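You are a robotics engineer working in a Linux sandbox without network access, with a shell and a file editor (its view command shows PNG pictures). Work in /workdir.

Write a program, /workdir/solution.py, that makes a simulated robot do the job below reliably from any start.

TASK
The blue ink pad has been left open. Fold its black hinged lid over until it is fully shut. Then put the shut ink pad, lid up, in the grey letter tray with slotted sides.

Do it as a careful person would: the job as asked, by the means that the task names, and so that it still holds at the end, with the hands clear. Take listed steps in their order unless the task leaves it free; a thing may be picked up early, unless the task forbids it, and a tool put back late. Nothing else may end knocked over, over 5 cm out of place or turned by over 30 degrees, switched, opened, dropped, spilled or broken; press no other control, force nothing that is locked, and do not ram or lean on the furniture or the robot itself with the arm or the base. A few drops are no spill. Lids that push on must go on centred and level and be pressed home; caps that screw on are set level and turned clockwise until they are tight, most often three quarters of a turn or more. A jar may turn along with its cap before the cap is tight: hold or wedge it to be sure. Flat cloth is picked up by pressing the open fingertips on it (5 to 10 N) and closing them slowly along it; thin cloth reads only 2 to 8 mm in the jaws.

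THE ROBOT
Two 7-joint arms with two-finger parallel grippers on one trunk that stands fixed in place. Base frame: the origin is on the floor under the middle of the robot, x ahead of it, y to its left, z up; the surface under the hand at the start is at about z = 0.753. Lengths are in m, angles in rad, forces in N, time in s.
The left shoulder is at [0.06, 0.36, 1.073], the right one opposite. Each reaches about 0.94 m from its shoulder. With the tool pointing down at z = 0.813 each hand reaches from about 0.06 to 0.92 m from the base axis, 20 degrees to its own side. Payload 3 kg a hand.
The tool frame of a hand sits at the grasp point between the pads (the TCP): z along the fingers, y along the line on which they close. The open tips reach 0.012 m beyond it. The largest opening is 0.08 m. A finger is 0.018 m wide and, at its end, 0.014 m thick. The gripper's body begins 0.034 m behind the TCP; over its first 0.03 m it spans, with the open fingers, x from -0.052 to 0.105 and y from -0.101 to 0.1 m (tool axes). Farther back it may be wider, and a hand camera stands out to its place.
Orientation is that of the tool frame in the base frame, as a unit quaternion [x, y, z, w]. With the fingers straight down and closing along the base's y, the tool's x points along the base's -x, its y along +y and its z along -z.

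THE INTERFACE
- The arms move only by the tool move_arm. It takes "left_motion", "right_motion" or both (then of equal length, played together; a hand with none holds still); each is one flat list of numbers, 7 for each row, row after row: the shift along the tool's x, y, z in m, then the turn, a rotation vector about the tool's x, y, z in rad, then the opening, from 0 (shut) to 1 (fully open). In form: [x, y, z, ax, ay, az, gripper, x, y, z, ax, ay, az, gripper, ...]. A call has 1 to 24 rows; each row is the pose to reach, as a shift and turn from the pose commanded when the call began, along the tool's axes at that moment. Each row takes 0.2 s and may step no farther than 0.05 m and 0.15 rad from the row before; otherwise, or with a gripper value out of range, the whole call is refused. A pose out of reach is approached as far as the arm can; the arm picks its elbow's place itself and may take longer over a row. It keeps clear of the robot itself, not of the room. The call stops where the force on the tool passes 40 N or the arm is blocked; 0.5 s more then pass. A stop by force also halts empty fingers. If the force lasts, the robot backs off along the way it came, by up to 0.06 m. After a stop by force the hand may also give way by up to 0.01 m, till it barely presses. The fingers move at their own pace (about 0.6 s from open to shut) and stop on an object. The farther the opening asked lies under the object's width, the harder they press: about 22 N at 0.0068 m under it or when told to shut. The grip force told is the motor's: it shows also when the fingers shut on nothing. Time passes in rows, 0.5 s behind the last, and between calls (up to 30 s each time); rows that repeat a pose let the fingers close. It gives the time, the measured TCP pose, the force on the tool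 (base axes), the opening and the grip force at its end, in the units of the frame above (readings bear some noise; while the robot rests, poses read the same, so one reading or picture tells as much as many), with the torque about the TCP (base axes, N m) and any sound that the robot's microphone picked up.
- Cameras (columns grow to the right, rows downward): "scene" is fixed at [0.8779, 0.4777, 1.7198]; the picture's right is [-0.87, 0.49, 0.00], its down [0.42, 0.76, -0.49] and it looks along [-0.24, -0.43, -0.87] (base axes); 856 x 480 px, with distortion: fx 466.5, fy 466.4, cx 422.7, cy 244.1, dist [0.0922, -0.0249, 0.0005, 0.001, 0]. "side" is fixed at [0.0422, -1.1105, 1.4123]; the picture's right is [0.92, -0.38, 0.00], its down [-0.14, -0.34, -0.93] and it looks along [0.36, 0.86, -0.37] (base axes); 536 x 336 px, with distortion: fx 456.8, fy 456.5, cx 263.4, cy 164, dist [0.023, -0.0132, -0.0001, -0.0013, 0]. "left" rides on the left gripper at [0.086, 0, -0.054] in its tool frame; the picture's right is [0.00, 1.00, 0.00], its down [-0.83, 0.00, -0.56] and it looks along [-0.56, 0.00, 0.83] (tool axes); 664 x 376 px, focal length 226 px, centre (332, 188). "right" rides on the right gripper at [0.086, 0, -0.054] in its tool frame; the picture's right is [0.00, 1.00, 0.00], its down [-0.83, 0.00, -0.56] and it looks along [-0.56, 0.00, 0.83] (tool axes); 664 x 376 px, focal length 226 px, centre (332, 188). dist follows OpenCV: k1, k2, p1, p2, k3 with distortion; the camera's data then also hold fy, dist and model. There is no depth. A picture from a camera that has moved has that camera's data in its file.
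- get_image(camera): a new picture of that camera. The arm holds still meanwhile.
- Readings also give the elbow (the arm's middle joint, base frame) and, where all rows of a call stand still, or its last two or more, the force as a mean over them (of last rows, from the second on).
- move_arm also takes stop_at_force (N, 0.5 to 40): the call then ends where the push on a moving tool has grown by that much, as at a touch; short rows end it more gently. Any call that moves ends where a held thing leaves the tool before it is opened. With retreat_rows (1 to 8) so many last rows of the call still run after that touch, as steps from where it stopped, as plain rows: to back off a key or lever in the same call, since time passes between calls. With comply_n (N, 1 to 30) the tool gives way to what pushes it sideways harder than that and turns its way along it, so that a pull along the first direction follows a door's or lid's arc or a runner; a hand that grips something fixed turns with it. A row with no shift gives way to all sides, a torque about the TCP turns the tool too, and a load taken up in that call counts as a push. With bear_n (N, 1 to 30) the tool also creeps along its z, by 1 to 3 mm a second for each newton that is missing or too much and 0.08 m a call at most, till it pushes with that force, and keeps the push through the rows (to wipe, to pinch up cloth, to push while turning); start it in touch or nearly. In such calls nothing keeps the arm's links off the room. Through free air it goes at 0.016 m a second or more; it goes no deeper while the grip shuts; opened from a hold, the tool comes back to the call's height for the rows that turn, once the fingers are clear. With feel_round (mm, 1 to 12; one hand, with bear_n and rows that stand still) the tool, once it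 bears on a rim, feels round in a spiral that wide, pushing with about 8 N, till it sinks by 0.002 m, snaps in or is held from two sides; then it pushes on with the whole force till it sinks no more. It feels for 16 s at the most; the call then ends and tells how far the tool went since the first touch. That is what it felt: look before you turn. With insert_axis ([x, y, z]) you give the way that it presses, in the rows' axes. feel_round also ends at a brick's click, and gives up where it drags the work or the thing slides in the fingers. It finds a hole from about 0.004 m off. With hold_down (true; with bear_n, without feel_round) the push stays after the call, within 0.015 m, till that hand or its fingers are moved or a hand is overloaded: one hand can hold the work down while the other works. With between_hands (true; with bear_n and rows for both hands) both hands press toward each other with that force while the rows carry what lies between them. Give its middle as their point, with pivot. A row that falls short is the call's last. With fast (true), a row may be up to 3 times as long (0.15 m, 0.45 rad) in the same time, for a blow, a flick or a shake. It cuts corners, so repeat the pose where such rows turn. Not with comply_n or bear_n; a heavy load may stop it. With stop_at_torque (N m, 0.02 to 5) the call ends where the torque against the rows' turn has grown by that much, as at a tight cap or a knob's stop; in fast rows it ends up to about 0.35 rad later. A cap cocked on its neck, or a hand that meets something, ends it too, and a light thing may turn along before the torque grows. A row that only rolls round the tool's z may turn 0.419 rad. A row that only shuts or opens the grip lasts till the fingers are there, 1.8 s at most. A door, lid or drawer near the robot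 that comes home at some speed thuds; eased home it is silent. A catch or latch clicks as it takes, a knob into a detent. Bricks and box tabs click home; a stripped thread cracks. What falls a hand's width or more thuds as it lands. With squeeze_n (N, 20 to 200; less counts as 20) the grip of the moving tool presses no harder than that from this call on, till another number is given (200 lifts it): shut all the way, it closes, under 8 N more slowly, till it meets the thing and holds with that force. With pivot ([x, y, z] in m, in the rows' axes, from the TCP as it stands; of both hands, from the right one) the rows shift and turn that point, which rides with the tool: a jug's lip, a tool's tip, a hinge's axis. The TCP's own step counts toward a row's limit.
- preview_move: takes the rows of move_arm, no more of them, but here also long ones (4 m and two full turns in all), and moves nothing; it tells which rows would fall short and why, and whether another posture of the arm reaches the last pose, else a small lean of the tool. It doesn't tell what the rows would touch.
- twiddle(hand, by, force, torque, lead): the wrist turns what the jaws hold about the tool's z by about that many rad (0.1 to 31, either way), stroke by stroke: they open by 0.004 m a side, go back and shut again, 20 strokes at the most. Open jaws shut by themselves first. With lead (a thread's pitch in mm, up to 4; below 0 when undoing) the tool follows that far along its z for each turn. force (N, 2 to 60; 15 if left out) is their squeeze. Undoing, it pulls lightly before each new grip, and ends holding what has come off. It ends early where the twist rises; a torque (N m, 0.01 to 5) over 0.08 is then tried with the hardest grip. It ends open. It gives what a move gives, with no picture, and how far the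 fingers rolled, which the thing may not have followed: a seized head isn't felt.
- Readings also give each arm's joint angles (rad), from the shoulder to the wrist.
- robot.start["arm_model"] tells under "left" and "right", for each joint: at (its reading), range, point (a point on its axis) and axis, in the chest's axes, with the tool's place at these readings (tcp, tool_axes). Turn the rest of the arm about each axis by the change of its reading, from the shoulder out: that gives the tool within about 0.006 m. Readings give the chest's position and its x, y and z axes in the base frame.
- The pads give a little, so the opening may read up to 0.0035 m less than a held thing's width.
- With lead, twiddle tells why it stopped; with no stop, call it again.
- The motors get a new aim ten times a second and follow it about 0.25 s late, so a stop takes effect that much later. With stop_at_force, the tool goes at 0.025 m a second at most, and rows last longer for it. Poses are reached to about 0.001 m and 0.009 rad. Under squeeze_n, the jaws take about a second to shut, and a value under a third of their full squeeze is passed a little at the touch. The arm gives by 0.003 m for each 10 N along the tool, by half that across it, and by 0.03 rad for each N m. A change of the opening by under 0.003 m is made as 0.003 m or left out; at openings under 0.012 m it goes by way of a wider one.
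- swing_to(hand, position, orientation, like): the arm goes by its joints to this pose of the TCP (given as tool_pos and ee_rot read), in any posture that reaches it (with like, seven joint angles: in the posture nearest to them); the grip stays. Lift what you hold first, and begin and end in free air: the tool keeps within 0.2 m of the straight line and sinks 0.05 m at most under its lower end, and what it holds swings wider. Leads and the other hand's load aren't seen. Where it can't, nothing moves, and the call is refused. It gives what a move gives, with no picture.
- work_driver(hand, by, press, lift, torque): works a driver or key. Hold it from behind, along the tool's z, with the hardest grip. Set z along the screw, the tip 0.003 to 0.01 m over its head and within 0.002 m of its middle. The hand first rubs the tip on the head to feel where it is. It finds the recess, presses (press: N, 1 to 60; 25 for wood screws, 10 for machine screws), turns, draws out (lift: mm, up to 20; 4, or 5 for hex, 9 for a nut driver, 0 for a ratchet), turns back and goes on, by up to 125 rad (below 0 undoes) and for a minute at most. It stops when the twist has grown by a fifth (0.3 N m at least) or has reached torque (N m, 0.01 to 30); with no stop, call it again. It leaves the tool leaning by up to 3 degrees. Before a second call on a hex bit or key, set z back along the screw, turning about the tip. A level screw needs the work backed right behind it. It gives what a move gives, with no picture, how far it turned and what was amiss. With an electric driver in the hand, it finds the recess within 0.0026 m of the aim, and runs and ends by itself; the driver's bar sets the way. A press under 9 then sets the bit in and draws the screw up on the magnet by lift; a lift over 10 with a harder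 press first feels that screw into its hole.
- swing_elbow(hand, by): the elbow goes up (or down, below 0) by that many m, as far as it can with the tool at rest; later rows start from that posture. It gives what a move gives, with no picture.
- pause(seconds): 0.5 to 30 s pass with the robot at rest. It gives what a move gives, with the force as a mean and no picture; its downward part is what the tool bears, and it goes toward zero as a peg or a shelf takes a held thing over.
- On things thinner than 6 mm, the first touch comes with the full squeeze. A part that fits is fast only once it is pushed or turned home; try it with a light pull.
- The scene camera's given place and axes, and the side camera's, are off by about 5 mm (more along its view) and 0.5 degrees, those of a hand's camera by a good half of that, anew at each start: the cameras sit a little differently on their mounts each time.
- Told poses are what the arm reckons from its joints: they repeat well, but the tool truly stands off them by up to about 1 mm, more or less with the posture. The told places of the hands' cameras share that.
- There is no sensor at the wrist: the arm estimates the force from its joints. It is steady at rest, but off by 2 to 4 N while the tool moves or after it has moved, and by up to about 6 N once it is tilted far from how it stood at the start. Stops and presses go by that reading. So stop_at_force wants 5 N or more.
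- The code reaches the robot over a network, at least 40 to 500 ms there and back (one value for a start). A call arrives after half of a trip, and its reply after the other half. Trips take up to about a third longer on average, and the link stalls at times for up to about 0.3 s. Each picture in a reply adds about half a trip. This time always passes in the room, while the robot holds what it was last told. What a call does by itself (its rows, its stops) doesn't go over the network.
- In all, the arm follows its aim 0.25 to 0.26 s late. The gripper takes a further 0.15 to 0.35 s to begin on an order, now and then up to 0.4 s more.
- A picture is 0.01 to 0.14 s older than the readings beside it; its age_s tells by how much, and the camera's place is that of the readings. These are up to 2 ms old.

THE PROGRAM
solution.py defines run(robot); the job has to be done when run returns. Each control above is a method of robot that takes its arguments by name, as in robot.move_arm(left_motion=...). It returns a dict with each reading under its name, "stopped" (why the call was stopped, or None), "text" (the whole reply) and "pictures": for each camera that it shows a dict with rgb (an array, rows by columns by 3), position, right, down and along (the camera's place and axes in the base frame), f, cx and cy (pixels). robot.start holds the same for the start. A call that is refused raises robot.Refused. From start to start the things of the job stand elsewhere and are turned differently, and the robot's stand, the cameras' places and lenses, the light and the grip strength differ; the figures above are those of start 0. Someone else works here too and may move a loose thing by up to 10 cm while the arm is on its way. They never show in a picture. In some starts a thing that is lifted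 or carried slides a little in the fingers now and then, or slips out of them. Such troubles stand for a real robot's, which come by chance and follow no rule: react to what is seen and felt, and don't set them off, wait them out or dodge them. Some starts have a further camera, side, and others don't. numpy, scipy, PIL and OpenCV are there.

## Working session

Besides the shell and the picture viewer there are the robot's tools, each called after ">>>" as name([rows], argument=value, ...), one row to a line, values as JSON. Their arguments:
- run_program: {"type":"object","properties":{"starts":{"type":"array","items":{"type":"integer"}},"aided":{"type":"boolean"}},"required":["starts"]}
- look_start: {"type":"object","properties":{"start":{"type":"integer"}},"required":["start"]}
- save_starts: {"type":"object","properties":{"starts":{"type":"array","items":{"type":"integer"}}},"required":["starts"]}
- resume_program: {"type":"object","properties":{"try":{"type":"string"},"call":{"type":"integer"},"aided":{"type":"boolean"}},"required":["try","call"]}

Start 0 reads:
time: 0.0
left_tool_pos: [0.4913, 0.2114, 1.0523]
left_ee_rot: [0.0, 1.0, 0.0, 0.001]
left_contact_force: [0.0, 0.0, 0.0]
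left_torque: [0.0, 0.0, 0.0]
left_opening: 0.08
left_grip_force: 0.1
left_joint angles: [0.182, -0.255, 0.145, 2.4, 0.044, 0.993, 0.298]
left_elbow: [0.057, 0.3479, 1.3991]
right_tool_pos: [0.5096, -0.297, 1.0311]
right_ee_rot: [0.0, 1.0, 0.0, 0.0]
right_contact_force: [0.0, 0.0, 0.0]
right_torque: [0.0, 0.0, 0.0]
right_opening: 0.08
right_grip_force: 0.0
right_joint angles: [0.058, -0.232, 0.08, 2.438, 0.023, 0.935, 0.122]
right_elbow: [0.0669, -0.3531, 1.3989]
chest position: [-0.0001, -0.0001, 1.073]
chest axes: [[1.0, -0.0001, 0.0], [0.0001, 1.0, 0.0], [0.0, 0.0, 1.0]]
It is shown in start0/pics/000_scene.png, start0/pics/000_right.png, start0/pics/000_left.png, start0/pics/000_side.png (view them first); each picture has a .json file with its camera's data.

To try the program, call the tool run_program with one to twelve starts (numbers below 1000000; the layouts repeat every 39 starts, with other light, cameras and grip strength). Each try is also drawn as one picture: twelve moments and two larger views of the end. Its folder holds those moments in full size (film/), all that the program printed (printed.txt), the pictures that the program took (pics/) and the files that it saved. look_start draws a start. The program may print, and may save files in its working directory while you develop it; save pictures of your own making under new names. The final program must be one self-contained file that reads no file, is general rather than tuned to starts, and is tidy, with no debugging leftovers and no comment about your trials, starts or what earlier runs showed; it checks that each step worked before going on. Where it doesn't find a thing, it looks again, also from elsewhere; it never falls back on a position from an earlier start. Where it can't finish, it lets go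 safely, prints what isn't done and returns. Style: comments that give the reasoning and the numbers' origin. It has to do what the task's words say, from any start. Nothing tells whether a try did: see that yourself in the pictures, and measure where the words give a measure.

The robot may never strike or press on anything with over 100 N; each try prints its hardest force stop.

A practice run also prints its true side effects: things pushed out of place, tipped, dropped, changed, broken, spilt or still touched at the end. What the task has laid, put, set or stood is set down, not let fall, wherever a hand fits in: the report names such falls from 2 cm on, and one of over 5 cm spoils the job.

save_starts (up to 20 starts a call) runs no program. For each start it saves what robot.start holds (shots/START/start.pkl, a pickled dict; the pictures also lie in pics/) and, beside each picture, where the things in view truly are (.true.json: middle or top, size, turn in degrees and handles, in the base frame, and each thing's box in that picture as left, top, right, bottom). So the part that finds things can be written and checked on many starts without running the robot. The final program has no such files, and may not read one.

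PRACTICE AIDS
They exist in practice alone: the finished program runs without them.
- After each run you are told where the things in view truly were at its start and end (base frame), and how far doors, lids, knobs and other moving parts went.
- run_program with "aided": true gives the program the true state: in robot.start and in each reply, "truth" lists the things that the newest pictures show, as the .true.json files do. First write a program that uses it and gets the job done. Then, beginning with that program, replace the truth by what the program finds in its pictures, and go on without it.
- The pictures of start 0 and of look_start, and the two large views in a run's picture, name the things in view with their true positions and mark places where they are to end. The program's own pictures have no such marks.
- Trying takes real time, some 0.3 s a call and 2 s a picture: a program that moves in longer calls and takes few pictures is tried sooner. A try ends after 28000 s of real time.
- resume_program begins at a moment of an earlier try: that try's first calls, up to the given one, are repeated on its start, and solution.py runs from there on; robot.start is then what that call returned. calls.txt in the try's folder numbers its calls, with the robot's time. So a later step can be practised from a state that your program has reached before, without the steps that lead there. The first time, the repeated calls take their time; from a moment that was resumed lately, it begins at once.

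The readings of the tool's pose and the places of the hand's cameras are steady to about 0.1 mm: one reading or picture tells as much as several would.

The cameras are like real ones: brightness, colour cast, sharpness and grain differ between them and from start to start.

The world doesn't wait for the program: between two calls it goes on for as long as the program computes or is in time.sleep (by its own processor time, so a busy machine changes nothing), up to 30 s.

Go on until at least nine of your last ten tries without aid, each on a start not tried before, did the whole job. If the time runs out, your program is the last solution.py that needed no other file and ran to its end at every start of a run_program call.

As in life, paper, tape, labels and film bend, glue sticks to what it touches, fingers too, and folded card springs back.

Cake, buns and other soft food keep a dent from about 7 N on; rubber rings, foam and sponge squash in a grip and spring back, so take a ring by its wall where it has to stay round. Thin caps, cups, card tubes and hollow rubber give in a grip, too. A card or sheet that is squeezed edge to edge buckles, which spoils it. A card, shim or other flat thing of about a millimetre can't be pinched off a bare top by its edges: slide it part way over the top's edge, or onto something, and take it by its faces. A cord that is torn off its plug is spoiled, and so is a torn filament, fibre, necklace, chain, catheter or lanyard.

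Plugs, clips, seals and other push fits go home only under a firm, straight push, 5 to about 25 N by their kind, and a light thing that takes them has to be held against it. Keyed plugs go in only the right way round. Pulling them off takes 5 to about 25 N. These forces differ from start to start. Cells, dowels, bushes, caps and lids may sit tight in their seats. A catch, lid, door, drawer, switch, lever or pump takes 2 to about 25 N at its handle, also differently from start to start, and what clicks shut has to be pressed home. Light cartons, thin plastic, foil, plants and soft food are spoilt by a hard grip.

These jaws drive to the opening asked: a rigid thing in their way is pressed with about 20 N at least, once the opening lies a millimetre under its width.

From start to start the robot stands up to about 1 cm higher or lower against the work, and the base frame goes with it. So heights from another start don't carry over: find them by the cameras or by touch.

```bash
cd /workdir; ls -laR . | head -50; cat start0/pics/*.json; nproc; python3 --version
```

```text
.:
total 16
drwxr-xr-x  4 agent agent 4096 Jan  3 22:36 .
drwxr-xr-x 22 root  root  4096 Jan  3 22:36 ..
drwxr-xr-x  2 agent agent 4096 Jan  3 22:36 pics
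drwxr-xr-x  3 agent agent 4096 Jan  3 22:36 start0

./pics:
total 8
drwxr-xr-x 2 agent agent 4096 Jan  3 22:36 .
drwxr-xr-x 4 agent agent 4096 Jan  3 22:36 ..

./start0:
total 12
drwxr-xr-x 3 agent agent 4096 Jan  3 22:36 .
drwxr-xr-x 4 agent agent 4096 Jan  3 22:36 ..
drwxr-xr-x 2 agent agent 4096 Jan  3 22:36 pics

./start0/pics:
total 1568
drwxr-xr-x 2 agent agent   4096 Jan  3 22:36 .
drwxr-xr-x 3 agent agent   4096 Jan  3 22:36 ..
-rw-r--r-- 1 agent agent    195 Jan  1  1970 000_left.json
-rw-r--r-- 1 agent agent 360796 Jan  1  1970 000_left.png
-rw-r--r-- 1 agent agent    194 Jan  1  1970 000_right.json
-rw-r--r-- 1 agent agent 334025 Jan  1  1970 000_right.png
-rw-r--r-- 1 agent agent    274 Jan  1  1970 000_scene.json
-rw-r--r-- 1 agent agent 624890 Jan  1  1970 000_scene.png
-rw-r--r-- 1 agent agent    278 Jan  1  1970 000_side.json
-rw-r--r-- 1 agent agent 251336 Jan  1  1970 000_side.png
{"position": [0.4057, 0.2121, 1.1068], "right": [-0.0019, 1.0, -0.0009], "down": [0.8262, 0.0021, 0.5633], "along": [0.5633, 0.0003, -0.8262], "f": 226.0, "cx": 332.0, "cy": 188.0, "age_s": 0.04}{"position": [0.4235, -0.2969, 1.0857], "right": [-0.0012, 1.0, -0.0008], "down": [0.8269, 0.0015, 0.5623], "along": [0.5623, 0.0, -0.8269], "f": 226.0, "cx": 332.0, "cy": 188.0, "age_s": 0.044}{"position": [0.8779, 0.4777, 1.7198], "right": [-0.8726, 0.4884, 0.0], "down": [0.425, 0.7594, -0.4927], "along": [-0.2406, -0.4299, -0.8702], "f": 466.5, "cx": 422.7, "cy": 244.1, "fy": 466.4, "dist": [0.0922, -0.0249, 0.0005, 0.001, 0], "model": "radial", "age_s": 0.049}{"position": [0.0422, -1.1105, 1.4123], "right": [0.9232, -0.3844, 0.0], "down": [-0.1409, -0.3384, -0.9304], "along": [0.3577, 0.8589, -0.3666], "f": 456.8, "cx": 263.4, "cy": 164.0, "fy": 456.5, "dist": [0.023, -0.0132, -0.0001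, -0.0013, 0], "model": "radial", "age_s": 0.047}2
Python 3.13.15
```

View /workdir/start0/pics/000_scene.png

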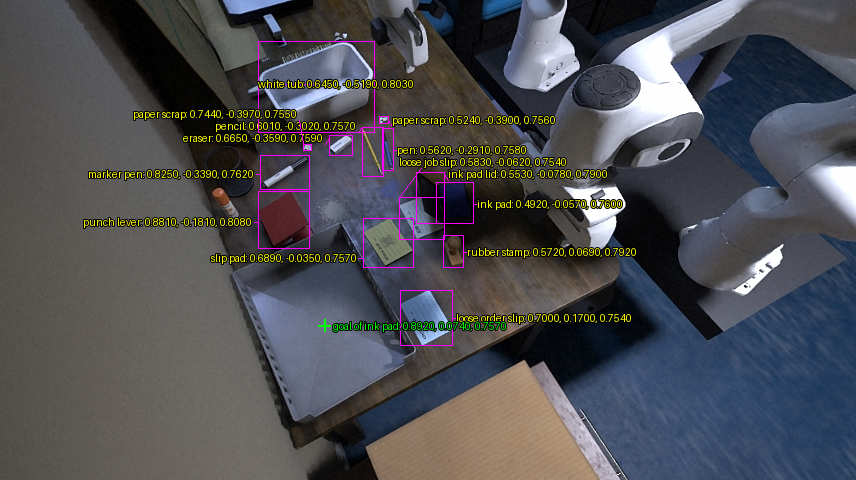

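View /workdir/start0/pics/000_right.png

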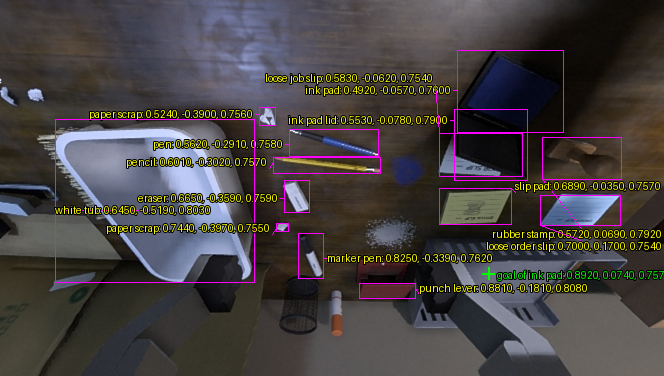

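View /workdir/start0/pics/000_left.png

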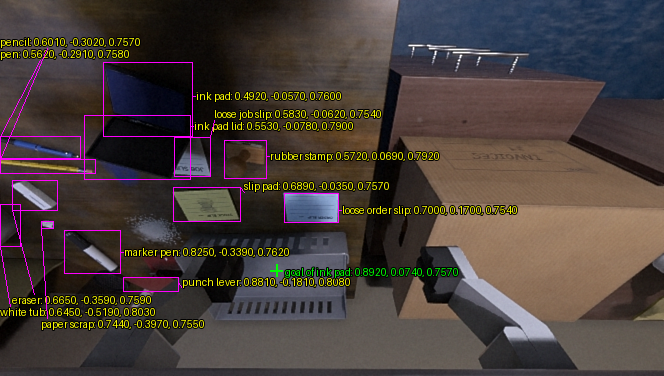

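View /workdir/start0/pics/000_side.png

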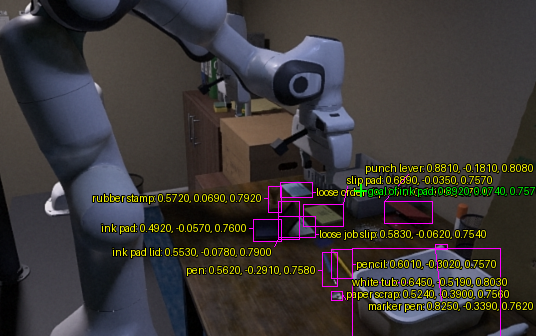

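>>> save_starts(starts=[0,1,2,3,4,5,6,7,8,9,10,11,12,13,14,15,16,17,18,19])

```text
shots/0: start.pkl, pics/000_scene.true.json, pics/000_right.true.json, pics/000_left.true.json, pics/000_side.true.json
shots/1: start.pkl, pics/000_scene.true.json, pics/000_right.true.json, pics/000_left.true.json, pics/000_side.true.json
shots/2: start.pkl, pics/000_scene.true.json, pics/000_right.true.json, pics/000_left.true.json, pics/000_side.true.json
shots/3: start.pkl, pics/000_scene.true.json, pics/000_right.true.json, pics/000_left.true.json, pics/000_side.true.json
shots/4: start.pkl, pics/000_scene.true.json, pics/000_right.true.json, pics/000_left.true.json, pics/000_side.true.json
shots/5: start.pkl, pics/000_scene.true.json, pics/000_right.true.json, pics/000_left.true.json, pics/000_side.true.json
shots/6: start.pkl, pics/000_scene.true.json, pics/000_right.true.json, pics/000_left.true.json, pics/000_side.true.json
shots/7: start.pkl, pics/000_scene.true.json, pics/000_right.true.json, pics/000_left.true.json, pics/000_side.true.json
shots/8: start.pkl, pics/000_scene.true.json, pics/000_right.true.json, pics/000_left.true.json, pics/000_side.true.json
shots/9: start.pkl, pics/000_scene.true.json, pics/000_right.true.json, pics/000_left.true.json, pics/000_side.true.json
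shots/10: start.pkl, pics/000_scene.true.json, pics/000_right.true.json, pics/000_left.true.json, pics/000_side.true.json
shots/11: start.pkl, pics/000_scene.true.json, pics/000_right.true.json, pics/000_left.true.json, pics/000_side.true.json
shots/12: start.pkl, pics/000_scene.true.json, pics/000_right.true.json, pics/000_left.true.json, pics/000_side.true.json
shots/13: start.pkl, pics/000_scene.true.json, pics/000_right.true.json, pics/000_left.true.json, pics/000_side.true.json
shots/14: start.pkl, pics/000_scene.true.json, pics/000_right.true.json, pics/000_left.true.json, pics/000_side.true.json
shots/15: start.pkl, pics/000_scene.true.json, pics/000_right.true.json, pics/000_left.true.json, pics/000_side.true.json
shots/16: start.pkl, pics/000_scene.true.json, pics/000_right.true.json, pics/000_left.true.json, pics/000_side.true.json
shots/17: start.pkl, pics/000_scene.true.json, pics/000_right.true.json, pics/000_left.true.json, pics/000_side.true.json
shots/18: start.pkl, pics/000_scene.true.json, pics/000_right.true.json, pics/000_left.true.json, pics/000_side.true.json
shots/19: start.pkl, pics/000_scene.true.json, pics/000_right.true.json, pics/000_left.true.json, pics/000_side.true.json
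```

```bash
cd /workdir; ls shots/0 shots/0/pics; cat shots/0/pics/000_scene.true.json; python3 -c "
import pickle
s=pickle.load(open('shots/0/start.pkl','rb'))
for k,v in s.items():
    if k=='pictures':
        for c,p in v.items(): print(c,{a:(b if a!='rgb' else b.shape) for a,b in p.items()})
    else: print(k,repr(v))
"; pip list 2>/dev/null
```

```text
shots/0:
pics
start.pkl

shots/0/pics:
000_left.json
000_left.png
000_left.true.json
000_right.json
000_right.png
000_right.true.json
000_scene.json
000_scene.png
000_scene.true.json
000_side.json
000_side.png
000_side.true.json
{"time_s": 0.0, "things": [{"name": "ink pad lid", "centre": [0.553, -0.078, 0.79], "handles": [[0.57, -0.084, 0.82]], "moves": "turns", "axis": [0.33, 0.94, 0.0], "pivot": [0.527, -0.069, 0.763], "now": 125.2, "shut_open": [0.0, 178.0], "box": [416, 172, 444, 223]}, {"name": "ink pad", "centre": [0.492, -0.057, 0.76], "size": [0.11, 0.072, 0.014], "yaw": -109.0, "tilt": 0, "foot_top_z": [0.753, 0.767], "box": [436, 182, 473, 223]}, {"name": "letter tray", "top": [0.892, 0.074, 0.757], "size": [0.24, 0.33], "yaw": -179.0}, {"name": "pen", "centre": [0.562, -0.291, 0.758], "size": [0.142, 0.012, 0.01], "yaw": -107.0, "tilt": 0, "foot_top_z": [0.753, 0.763], "box": [382, 128, 393, 170]}, {"name": "pencil", "centre": [0.601, -0.302, 0.757], "size": [0.172, 0.008, 0.008], "yaw": -98.0, "tilt": 0, "foot_top_z": [0.753, 0.761], "box": [362, 127, 383, 176]}, {"name": "paper scrap", "centre": [0.524, -0.39, 0.756], "size": [0.03, 0.024, 0.007], "yaw": 178.0, "tilt": 5, "foot_top_z": [0.751, 0.761], "box": [379, 116, 388, 123]}, {"name": "rubber stamp", "centre": [0.572, 0.069, 0.792], "size": [0.062, 0.032, 0.078], "yaw": -102.0, "tilt": 0, "foot_top_z": [0.753, 0.831], "handles": [[0.572, 0.069, 0.814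]], "box": [443, 235, 463, 267]}, {"name": "eraser", "centre": [0.665, -0.359, 0.759], "size": [0.062, 0.022, 0.012], "yaw": -162.0, "tilt": 0, "foot_top_z": [0.753, 0.765], "box": [329, 135, 352, 155]}, {"name": "white tub", "centre": [0.645, -0.519, 0.803], "size": [0.27, 0.17, 0.1], "yaw": -178.0, "tilt": 0, "foot_top_z": [0.753, 0.853], "box": [258, 41, 374, 132]}, {"name": "loose order slip", "centre": [0.7, 0.17, 0.754], "corners": [[0.663, 0.118, 0.753], [0.737, 0.117, 0.753], [0.738, 0.222, 0.753], [0.664, 0.223, 0.753]], "top_z": 0.754, "own_corners": [[0.664, 0.223, 0.753], [0.663, 0.118, 0.753], [0.737, 0.117, 0.753], [0.738, 0.222, 0.753]], "lies_open": 1.0, "box": [400, 290, 452, 345]}, {"name": "loose job slip", "centre": [0.583, -0.062, 0.754], "corners": [[0.617, -0.117, 0.753], [0.624, -0.012, 0.753], [0.55, -0.007, 0.753], [0.543, -0.112, 0.753]], "top_z": 0.754, "own_corners": [[0.55, -0.007, 0.753], [0.543, -0.112, 0.753], [0.617, -0.117, 0.753], [0.624, -0.012, 0.753]], "lies_open": 1.0, "box": [399, 197, 444, 239]}, {"name": "paper scrap", "centre": [0.744, -0.397, 0.755], "size": [0.022, 0.026, 0.006], "yaw": -142.0, "tilt": 9, "foot_top_z": [0.749, 0.76], "box": [303, 144, 311, 150]}, {"name": "marker pen", "centre": [0.825, -0.339, 0.762], "size": [0.135, 0.02, 0.018], "yaw": -167.0, "tilt": 0, "foot_top_z": [0.753, 0.771], "box": [260, 155, 309, 189]}, {"name": "slip pad", "centre": [0.689, -0.035, 0.757], "size": [0.105, 0.074, 0.008], "yaw": -87.0, "tilt": 0, "foot_top_z": [0.753, 0.761], "box": [363, 218, 413, 267]}, {"name": "punch lever", "centre": [0.881, -0.181, 0.808], "handles": [[0.851, -0.181, 0.818]], "moves": "turns", "axis": [0.01, -1.0, 0.0], "pivot": [0.918, -0.181, 0.788], "now": -0.0, "shut_open": [0.0, 17.0], "box": [258, 191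, 309, 248]}]}stopped None
text 'time: 0.0\nleft_tool_pos: [0.4913, 0.2114, 1.0523]\nleft_ee_rot: [0.0, 1.0, 0.0, 0.001]\nleft_contact_force: [0.0, 0.0, 0.0]\nleft_torque: [0.0, 0.0, 0.0]\nleft_opening: 0.08\nleft_grip_force: 0.1\nleft_joint angles: [0.182, -0.255, 0.145, 2.4, 0.044, 0.993, 0.298]\nleft_elbow: [0.057, 0.3479, 1.3991]\nright_tool_pos: [0.5096, -0.297, 1.0311]\nright_ee_rot: [0.0, 1.0, 0.0, 0.0]\nright_contact_force: [0.0, 0.0, 0.0]\nright_torque: [0.0, 0.0, 0.0]\nright_opening: 0.08\nright_grip_force: 0.0\nright_joint angles: [0.058, -0.232, 0.08, 2.438, 0.023, 0.935, 0.122]\nright_elbow: [0.0669, -0.3531, 1.3989]\nchest position: [-0.0001, -0.0001, 1.073]\nchest axes: [[1.0, -0.0001, 0.0], [0.0001, 1.0, 0.0], [0.0, 0.0, 1.0]]'
time 0.0
left_tool_pos [0.4913, 0.2114, 1.0523]
left_ee_rot [0.0, 1.0, 0.0, 0.001]
left_contact_force [0.0, 0.0, 0.0]
left_torque [0.0, 0.0, 0.0]
left_opening 0.08
left_grip_force 0.1
left_joint angles [0.182, -0.255, 0.145, 2.4, 0.044, 0.993, 0.298]
left_elbow [0.057, 0.3479, 1.3991]
right_tool_pos [0.5096, -0.297, 1.0311]
right_ee_rot [0.0, 1.0, 0.0, 0.0]
right_contact_force [0.0, 0.0, 0.0]
right_torque [0.0, 0.0, 0.0]
right_opening 0.08
right_grip_force 0.0
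right_joint angles [0.058, -0.232, 0.08, 2.438, 0.023, 0.935, 0.122]
right_elbow [0.0669, -0.3531, 1.3989]
chest position [-0.0001, -0.0001, 1.073]
chest axes [[1.0, -0.0001, 0.0], [0.0001, 1.0, 0.0], [0.0, 0.0, 1.0]]
scene {'position': array([0.8779, 0.4777, 1.7198]), 'right': array([-0.8726,  0.4884,  0.    ]), 'down': array([ 0.425 ,  0.7594, -0.4927]), 'along': array([-0.2406, -0.4299, -0.8702]), 'f': 466.5, 'cx': 422.7, 'cy': 244.1, 'fy': 466.4, 'dist': array([ 0.0922, -0.0249,  0.0005,  0.001 ,  0.    ]), 'model': 'radial', 'age_s': 0.049, 'rgb': (480, 856, 3)}
right {'position': array([ 0.4235, -0.2969,  1.0857]), 'right': array([-1.2e-03,  1.0e+00, -8.0e-04]), 'down': array([0.8269, 0.0015, 0.5623]), 'along': array([ 0.5623,  0.    , -0.8269]), 'f': 226.0, 'cx': 332.0, 'cy': 188.0, 'age_s': 0.044, 'rgb': (376, 664, 3)}
left {'position': array([0.4057, 0.2121, 1.1068]), 'right': array([-1.9e-03,  1.0e+00, -9.0e-04]), 'down': array([0.8262, 0.0021, 0.5633]), 'along': array([ 5.633e-01,  3.000e-04, -8.262e-01]), 'f': 226.0, 'cx': 332.0, 'cy': 188.0, 'age_s': 0.04, 'rgb': (376, 664, 3)}
side {'position': array([ 0.0422, -1.1105,  1.4123]), 'right': array([ 0.9232, -0.3844,  0.    ]), 'down': array([-0.1409, -0.3384, -0.9304]), 'along': array([ 0.3577,  0.8589, -0.3666]), 'f': 456.8, 'cx': 263.4, 'cy': 164.0, 'fy': 456.5, 'dist': array([ 0.023 , -0.0132, -0.0001, -0.0013,  0.    ]), 'model': 'radial', 'age_s': 0.047, 'rgb': (336, 536, 3)}
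arm_model {'left': {'at': [0.18169, -0.25499, 0.14434, 2.40035, 0.04294, 0.99292, 0.29828], 'range': [[-2.86234, 2.86234], [-1.72788, 1.72788], [-2.86234, 2.86234], [0.10472, 3.03687], [-2.86234, 2.86234], [-0.57596, 3.12414], [-3.64774, 2.07694]], 'point': [[0.06, 0.36, 0.0], [0.06, 0.36, 0.0], [-0.0184, 0.3744, 0.3058], [0.0572, 0.3485, 0.3264], [0.4068, 0.2374, 0.1861], [0.4068, 0.2374, 0.1861], [0.4911, 0.2116, 0.0792]], 'axis': [[0.0, 0.0, -1.0], [0.1806, 0.9835, 0.0], [0.2481, -0.0456, -0.9677], [0.3156, 0.9482, 0.0363], [-0.8014, 0.2459, 0.5452], [0.2936, 0.9559, 0.0003], [-0.0013, 0.0, 1.0]], 'slides': [False, False, False, False, False, False, False], 'tcp': [0.4912, 0.2116, -0.0208], 'tool_axes': [[-1.0, -0.0004, -0.0013], [-0.0004, 1.0, 0.0], [0.0013, 0.0, -1.0]]}, 'right': {'at': [0.05725, -0.23195, 0.08011, 2.43753, 0.02304, 0.93515, 0.122], 'range': [[-2.86234, 2.86234], [-1.72788, 1.72788], [-2.86234, 2.86234], [0.10472, 3.03687], [-2.86234, 2.86234], [-0.57596, 3.12414], [-3.64774, 2.07694]], 'point': [[0.06, -0.36, 0.0], [0.06, -0.36, 0.0], [-0.0125, -0.3642, 0.3075], [0.067, -0.353, 0.3264], [0.4221, -0.3076, 0.1649], [0.4221, -0.3076, 0.1649], [0.5095, -0.2969, 0.058]], 'axis': [[0.0, 0.0, 1.0], [-0.0573, 0.9984, 0.0], [-0.2295, -0.0132, 0.9732], [-0.1349, 0.9907, -0.0184], [0.7989, 0.0978, -0.5935], [-0.1214, 0.9926, 0.0001], [0.0003, 0.0001, -1.0]], 'slides': [False, False, False, False, False, False, False], 'tcp': [0.5096, -0.2969, -0.042], 'tool_axes': [[-1.0, 0.0004, -0.0003], [0.0004, 1.0, 0.0001], [0.0003, 0.0001, -1.0]]}}
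```

>>> save_starts(starts=[20,21,22,23,24,25,26,27])

```text
shots/20: start.pkl, pics/000_scene.true.json, pics/000_right.true.json, pics/000_left.true.json, pics/000_side.true.json
shots/21: start.pkl, pics/000_scene.true.json, pics/000_right.true.json, pics/000_left.true.json, pics/000_side.true.json
shots/22: start.pkl, pics/000_scene.true.json, pics/000_right.true.json, pics/000_left.true.json, pics/000_side.true.json
shots/23: start.pkl, pics/000_scene.true.json, pics/000_right.true.json, pics/000_left.true.json, pics/000_side.true.json
shots/24: start.pkl, pics/000_scene.true.json, pics/000_right.true.json, pics/000_left.true.json, pics/000_side.true.json
shots/25: start.pkl, pics/000_scene.true.json, pics/000_right.true.json, pics/000_left.true.json, pics/000_side.true.json
shots/26: start.pkl, pics/000_scene.true.json, pics/000_right.true.json, pics/000_left.true.json, pics/000_side.true.json
shots/27: start.pkl, pics/000_scene.true.json, pics/000_right.true.json, pics/000_left.true.json, pics/000_side.true.json
```

```bash
cd /workdir; cat > summ.py <<'E'
import json,glob,pickle,sys,os
import numpy as np
def truth(s):
    T={}
    for f in sorted(glob.glob(f'shots/{s}/pics/*.true.json')):
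        for t in json.load(open(f))['things']:
            T.setdefault(t['name'],t)
    return T
if __name__=='__main__':
  names=set()
  for s in sorted(int(x) for x in os.listdir('shots')):
    T=truth(s); st=pickle.load(open(f'shots/{s}/start.pkl','rb'))
    p=T['ink pad'];l=T['ink pad lid'];t=T['letter tray']
    names|=set(T)
    print(s,p['centre'],p['size'],p['yaw'],p['foot_top_z'],'lid',l['now'],l['shut_open'],l['pivot'],'tray',t['top'],t['size'],t['yaw'],list(st['pictures']).count('side'),np.round(st['pictures']['scene']['position'],2))
  print(names)
E
python3 summ.py
```

```text
0 [0.492, -0.057, 0.76] [0.11, 0.072, 0.014] -109.0 [0.753, 0.767] lid 125.2 [0.0, 178.0] [0.527, -0.069, 0.763] tray [0.892, 0.074, 0.757] [0.24, 0.33] -179.0 1 [0.88 0.48 1.72]
1 [0.714, -0.159, 0.765] [0.11, 0.072, 0.014] 166.0 [0.758, 0.772] lid 125.2 [0.0, 178.0] [0.706, -0.195, 0.767] tray [0.921, 0.23, 0.762] [0.24, 0.33] -136.0 1 [ 1.34 -0.35  1.48]
2 [0.394, -0.097, 0.76] [0.11, 0.072, 0.014] -109.0 [0.753, 0.767] lid 125.2 [0.0, 178.0] [0.429, -0.109, 0.763] tray [0.855, 0.123, 0.757] [0.24, 0.33] -175.0 1 [0.23 0.73 1.53]
3 [0.387, -0.106, 0.75] [0.11, 0.072, 0.014] -160.0 [0.743, 0.757] lid 125.2 [0.0, 178.0] [0.4, -0.14, 0.753] tray [0.934, 0.121, 0.747] [0.24, 0.33] 176.0 1 [0.73 0.83 1.54]
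4 [0.282, -0.05, 0.755] [0.11, 0.072, 0.014] -46.0 [0.748, 0.762] lid 125.2 [0.0, 178.0] [0.309, -0.024, 0.758] tray [0.863, 0.141, 0.752] [0.24, 0.33] -173.0 1 [ 0.57 -0.73  1.67]
5 [0.407, -0.151, 0.754] [0.11, 0.072, 0.014] 9.0 [0.747, 0.761] lid 125.2 [0.0, 178.0] [0.401, -0.115, 0.757] tray [0.874, 0.183, 0.751] [0.24, 0.33] -173.0 1 [0.31 0.81 1.48]
6 [0.718, -0.222, 0.753] [0.11, 0.072, 0.014] 51.0 [0.746, 0.76] lid 125.2 [0.0, 178.0] [0.69, -0.199, 0.756] tray [0.935, 0.321, 0.75] [0.24, 0.33] -139.0 1 [ 1.33 -0.84  1.71]
7 [0.39, -0.145, 0.753] [0.11, 0.072, 0.014] -110.0 [0.746, 0.76] lid 125.2 [0.0, 178.0] [0.425, -0.158, 0.756] tray [0.859, 0.217, 0.75] [0.24, 0.33] -170.0 1 [0.41 0.79 1.6 ]
8 [0.417, -0.16, 0.752] [0.11, 0.072, 0.014] -42.0 [0.745, 0.759] lid 125.2 [0.0, 178.0] [0.442, -0.133, 0.755] tray [0.896, 0.094, 0.749] [0.24, 0.33] -171.0 1 [ 0.87 -0.82  1.43]
9 [0.346, -0.2, 0.756] [0.11, 0.072, 0.014] 163.0 [0.749, 0.763] lid 125.2 [0.0, 178.0] [0.335, -0.235, 0.759] tray [0.857, 0.162, 0.753] [0.24, 0.33] 179.0 1 [0.82 0.97 1.87]
10 [0.416, -0.168, 0.749] [0.11, 0.072, 0.014] 135.0 [0.742, 0.756] lid 125.2 [0.0, 178.0] [0.39, -0.194, 0.752] tray [0.884, 0.159, 0.746] [0.24, 0.33] -175.0 1 [ 0.82 -0.84  1.48]
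11 [0.297, -0.163, 0.764] [0.11, 0.072, 0.014] 88.0 [0.757, 0.771] lid 125.2 [0.0, 178.0] [0.26, -0.161, 0.767] tray [0.854, 0.079, 0.761] [0.24, 0.33] -174.0 1 [0.8  1.08 1.7 ]
12 [0.394, -0.034, 0.766] [0.11, 0.072, 0.014] -76.0 [0.759, 0.773] lid 125.2 [0.0, 178.0] [0.43, -0.026, 0.769] tray [0.855, 0.162, 0.763] [0.24, 0.33] -171.0 1 [0.28 0.82 1.47]
13 [0.668, -0.207, 0.765] [0.11, 0.072, 0.014] 120.0 [0.758, 0.772] lid 125.2 [0.0, 178.0] [0.636, -0.225, 0.767] tray [0.94, 0.311, 0.762] [0.24, 0.33] -136.0 1 [ 1.23 -0.31  1.69]
14 [0.568, -0.212, 0.761] [0.11, 0.072, 0.014] 30.0 [0.754, 0.768] lid 125.2 [0.0, 178.0] [0.55, -0.18, 0.764] tray [0.827, 0.34, 0.758] [0.24, 0.33] -133.0 1 [ 0.85 -0.42  1.71]
15 [0.6, -0.171, 0.761] [0.11, 0.072, 0.014] -72.0 [0.754, 0.768] lid 125.2 [0.0, 178.0] [0.635, -0.159, 0.764] tray [0.937, 0.307, 0.758] [0.24, 0.33] -137.0 1 [0.47 0.84 1.49]
16 [0.414, -0.34, 0.76] [0.11, 0.072, 0.014] -170.0 [0.753, 0.767] lid 125.2 [0.0, 178.0] [0.42, -0.376, 0.763] tray [0.901, -0.068, 0.757] [0.24, 0.33] 176.0 1 [0.9  0.34 1.73]
17 [0.289, -0.117, 0.755] [0.11, 0.072, 0.014] 77.0 [0.748, 0.762] lid 125.2 [0.0, 178.0] [0.253, -0.109, 0.758] tray [0.838, 0.117, 0.752] [0.24, 0.33] -176.0 1 [0.43 0.85 1.53]
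18 [0.35, -0.133, 0.748] [0.11, 0.072, 0.014] -6.0 [0.741, 0.755] lid 125.2 [0.0, 178.0] [0.354, -0.096, 0.751] tray [0.869, 0.134, 0.745] [0.24, 0.33] -175.0 1 [0.56 1.04 1.8 ]
19 [0.459, -0.07, 0.753] [0.11, 0.072, 0.014] -156.0 [0.746, 0.76] lid 125.2 [0.0, 178.0] [0.474, -0.103, 0.756] tray [0.922, 0.129, 0.75] [0.24, 0.33] 178.0 1 [0.52 0.71 1.63]
20 [0.369, -0.09, 0.766] [0.11, 0.072, 0.014] -180.0 [0.759, 0.773] lid 125.2 [0.0, 178.0] [0.37, -0.127, 0.769] tray [0.862, 0.032, 0.763] [0.24, 0.33] -179.0 1 [ 0.26 -0.59  1.74]
21 [0.356, -0.109, 0.754] [0.11, 0.072, 0.014] 5.0 [0.747, 0.761] lid 125.2 [0.0, 178.0] [0.353, -0.072, 0.757] tray [0.849, 0.078, 0.751] [0.24, 0.33] -178.0 1 [ 0.54 -0.75  1.6 ]
22 [0.367, -0.178, 0.749] [0.11, 0.072, 0.014] 3.0 [0.742, 0.756] lid 125.2 [0.0, 178.0] [0.365, -0.141, 0.752] tray [0.851, 0.217, 0.746] [0.24, 0.33] -170.0 1 [0.29 0.82 1.52]
23 [0.407, -0.112, 0.751] [0.11, 0.072, 0.014] -68.0 [0.744, 0.758] lid 125.2 [0.0, 178.0] [0.441, -0.098, 0.753] tray [0.849, 0.139, 0.748] [0.24, 0.33] -2.0 1 [ 0.76 -0.83  1.4 ]
24 [0.481, -0.13, 0.756] [0.11, 0.072, 0.014] -87.0 [0.749, 0.763] lid 125.2 [0.0, 178.0] [0.518, -0.128, 0.759] tray [0.873, 0.06, 0.753] [0.24, 0.33] -175.0 1 [0.45 0.71 1.49]
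25 [0.432, -0.107, 0.755] [0.11, 0.072, 0.014] 97.0 [0.748, 0.762] lid 125.2 [0.0, 178.0] [0.396, -0.112, 0.758] tray [0.898, 0.063, 0.752] [0.24, 0.33] -179.0 1 [ 0.26 -0.71  1.57]
26 [0.355, -0.122, 0.765] [0.11, 0.072, 0.014] 49.0 [0.758, 0.772] lid 125.2 [0.0, 178.0] [0.328, -0.098, 0.768] tray [0.857, 0.225, 0.762] [0.24, 0.33] -170.0 1 [0.4  0.95 1.44]
27 [0.646, -0.239, 0.749] [0.11, 0.072, 0.014] 50.0 [0.742, 0.756] lid 125.2 [0.0, 178.0] [0.618, -0.215, 0.752] tray [0.832, 0.311, 0.746] [0.24, 0.33] -137.0 1 [ 0.63 -0.73  1.44]
{'eraser', 'pen', 'box lid', 'white tub', 'punch pins', 'loose job slip', 'ink pad', 'marker pen', 'punch lever', 'ink pad lid', 'paper scrap', 'hole punch', 'loose order slip', 'pencil', 'slip pad', 'letter tray', 'hand brush', 'rubber stamp'}
```

```bash
cd /workdir; mkdir -p v; cat > mont.py <<'E'
import sys,cv2,numpy as np
def mont(ims,cols,out):
    h=max(i.shape[0] for i in ims);w=max(i.shape[1] for i in ims)
    rows=(len(ims)+cols-1)//cols
    M=np.zeros((rows*h,cols*w,3),np.uint8)
    for k,i in enumerate(ims):
        M[k//cols*h:k//cols*h+i.shape[0],k%cols*w:k%cols*w+i.shape[1]]=i
    cv2.imwrite(out,M)
E
python3 -c "
from mont import *
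for n,r in enumerate([range(0,6),range(6,12),range(12,18)]):
  ims=[]
  for s in r:
    i=cv2.imread(f'shots/{s}/pics/000_scene.png'); print(i.shape); cv2.putText(i,str(s),(5,25),0,1,(0,255,255),2); ims.append(i)
  mont(ims,2,f'v/m{n}.png')
"
```

```text
(480, 856, 3)
(480, 856, 3)
(480, 856, 3)
(480, 856, 3)
(480, 856, 3)
(480, 856, 3)
(480, 856, 3)
(480, 856, 3)
(480, 856, 3)
(480, 856, 3)
(480, 856, 3)
(480, 856, 3)
(480, 856, 3)
(480, 856, 3)
(480, 856, 3)
(480, 856, 3)
(480, 856, 3)
(480, 856, 3)
```

View /workdir/v/m0.png

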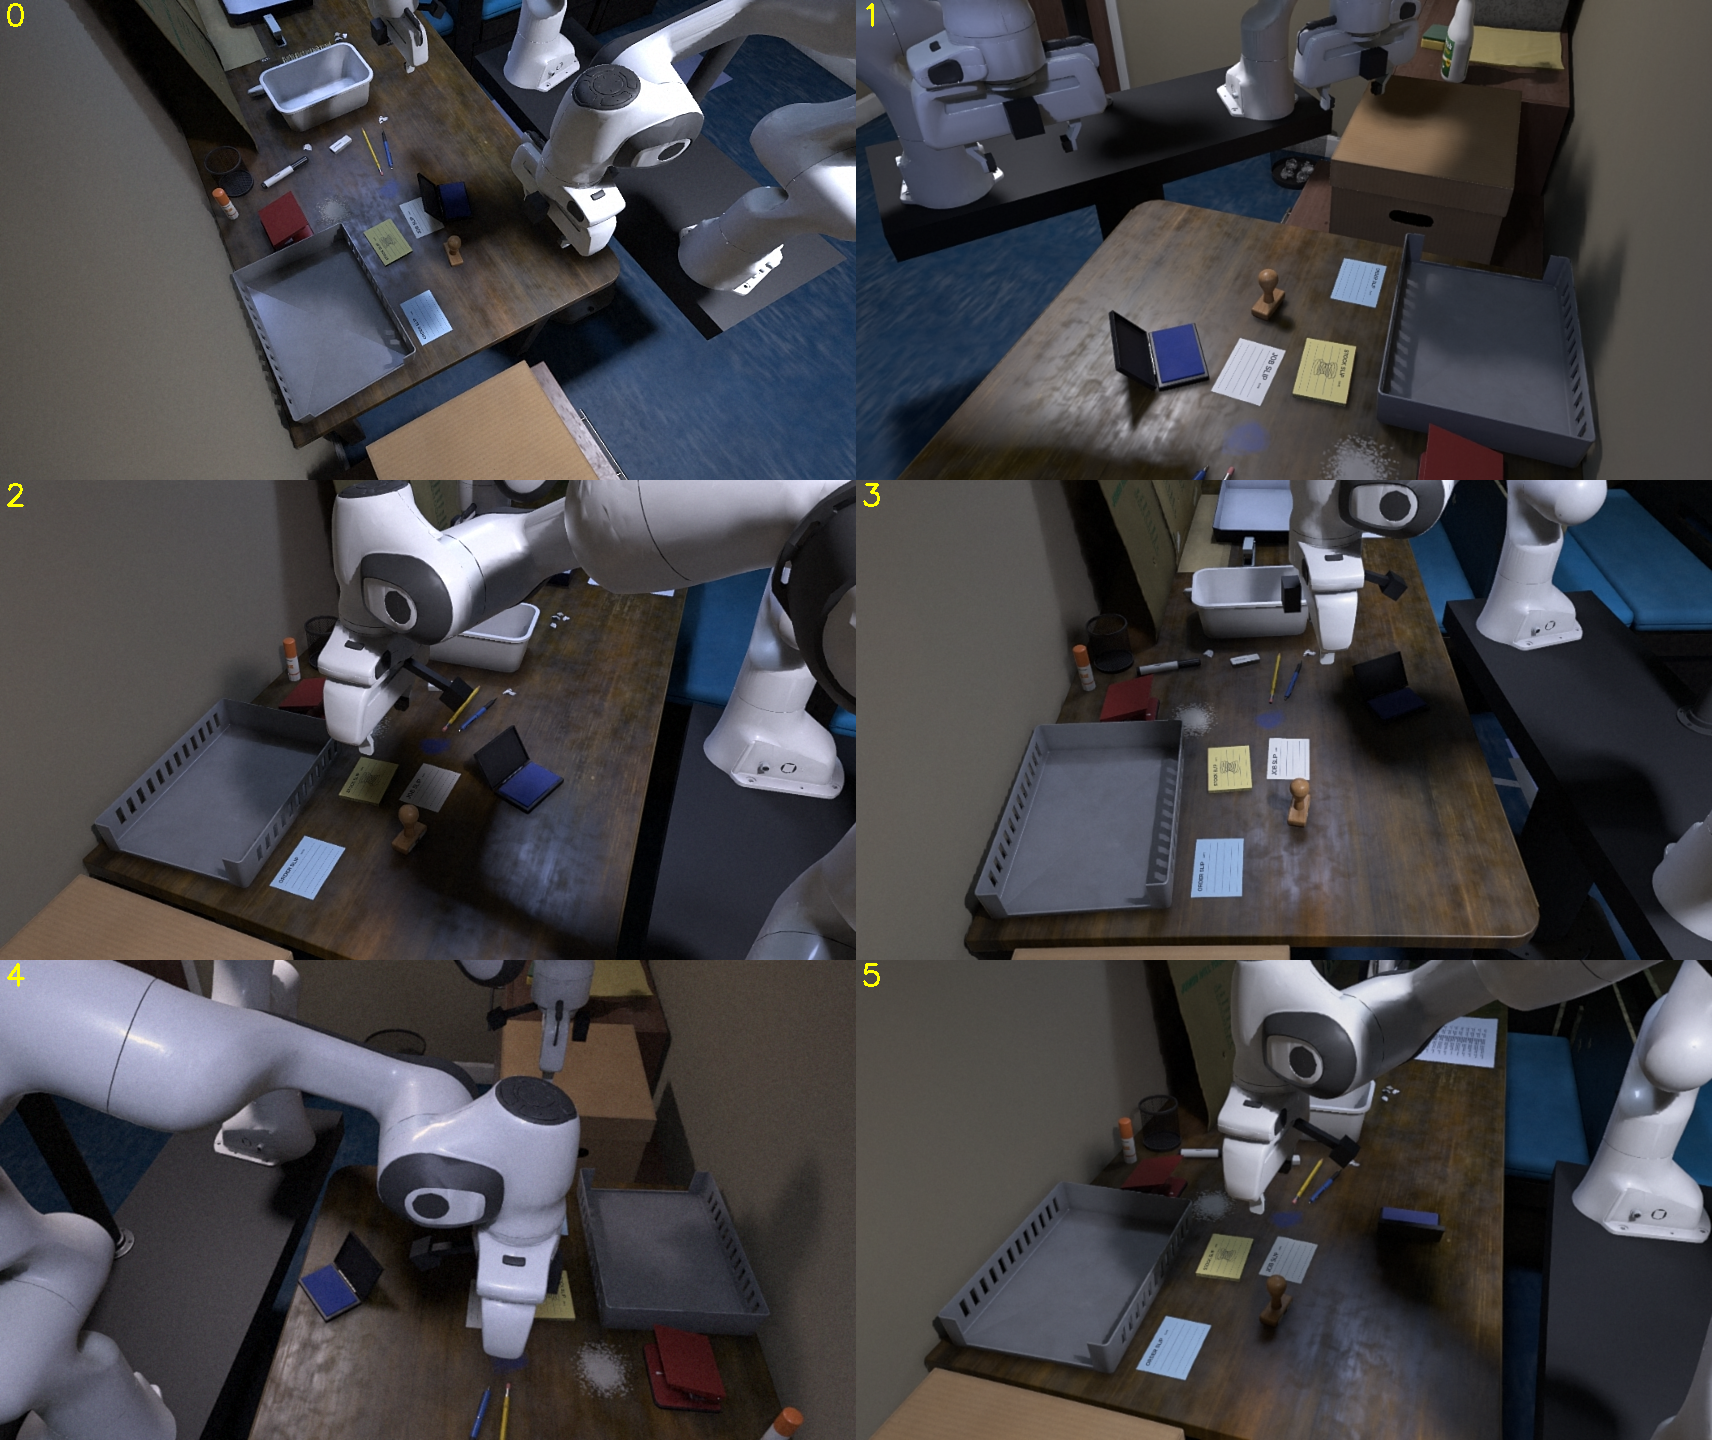

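View /workdir/v/m1.png

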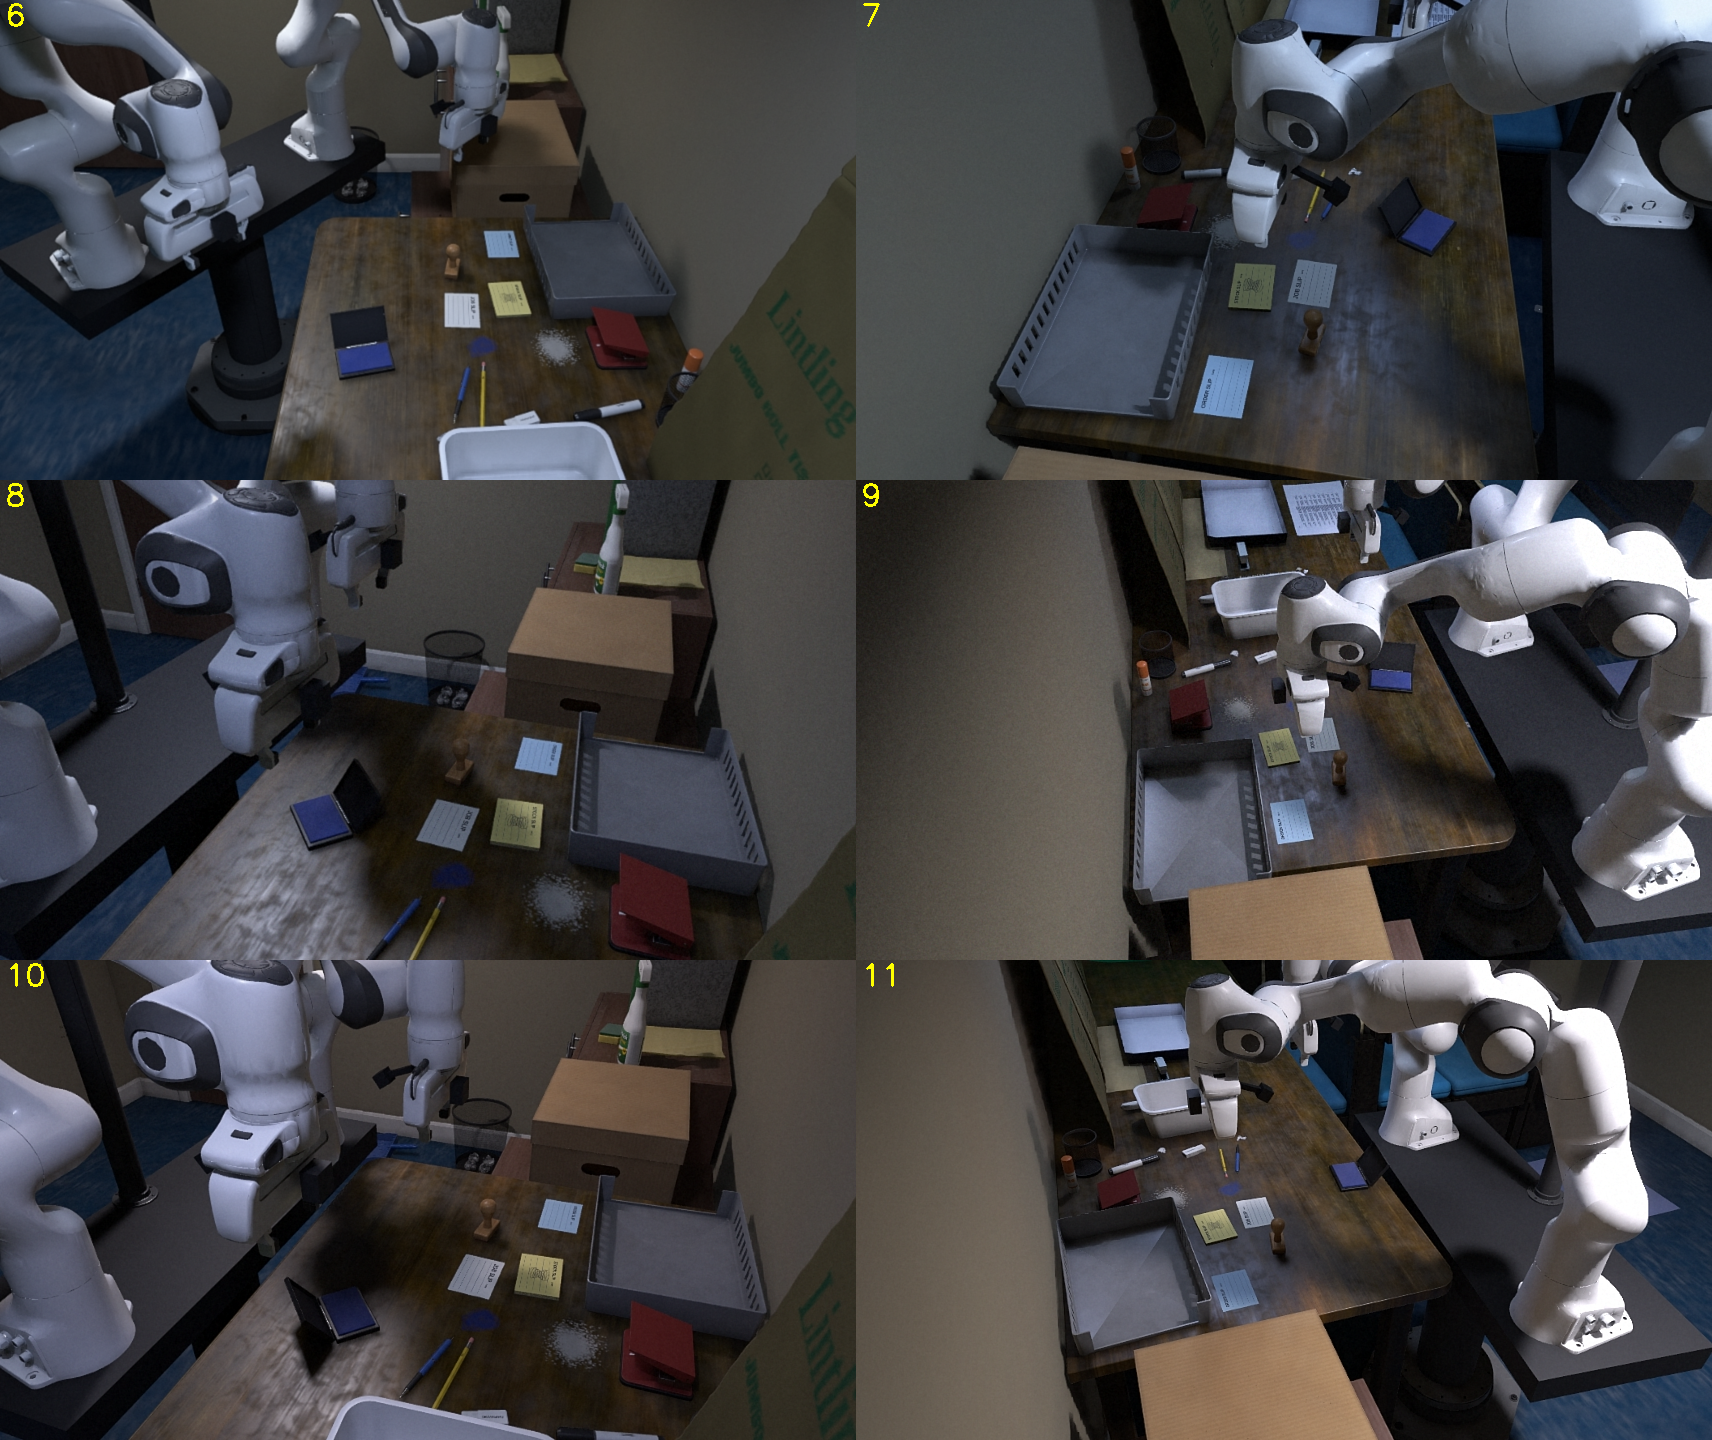

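```bash
cd /workdir; python3 -c "
from mont import *
ims=[]
for s in [1,3,4,6,11,16]:
  for c in ['right','left']:
    i=cv2.imread(f'shots/{s}/pics/000_{c}.png'); cv2.putText(i,str(s),(5,25),0,1,(0,255,255),2); ims.append(i)
mont(ims[:8],2,f'v/m0.png')
from summ import truth
import json
ims=[]
for s in [1,2,4,6,8,10,13,14]:
    t={t['name']:t for t in json.load(open(f'shots/{s}/pics/000_scene.true.json'))['things']}
    b=np.array([t['ink pad']['box'],t['ink pad lid']['box']]);cx=(b[:,0].min()+b[:,2].max())//2;cy=(b[:,1].min()+b[:,3].max())//2
    i=cv2.imread(f'shots/{s}/pics/000_scene.png')[cy-55:cy+55,cx-55:cx+55]
    i=(255*(i/255.)**0.6).astype(np.uint8)
    ims.append(cv2.resize(i,None,fx=4,fy=4,interpolation=cv2.INTER_CUBIC))
mont(ims,4,'v/m1.png')
"
```

```text
(no output)
```

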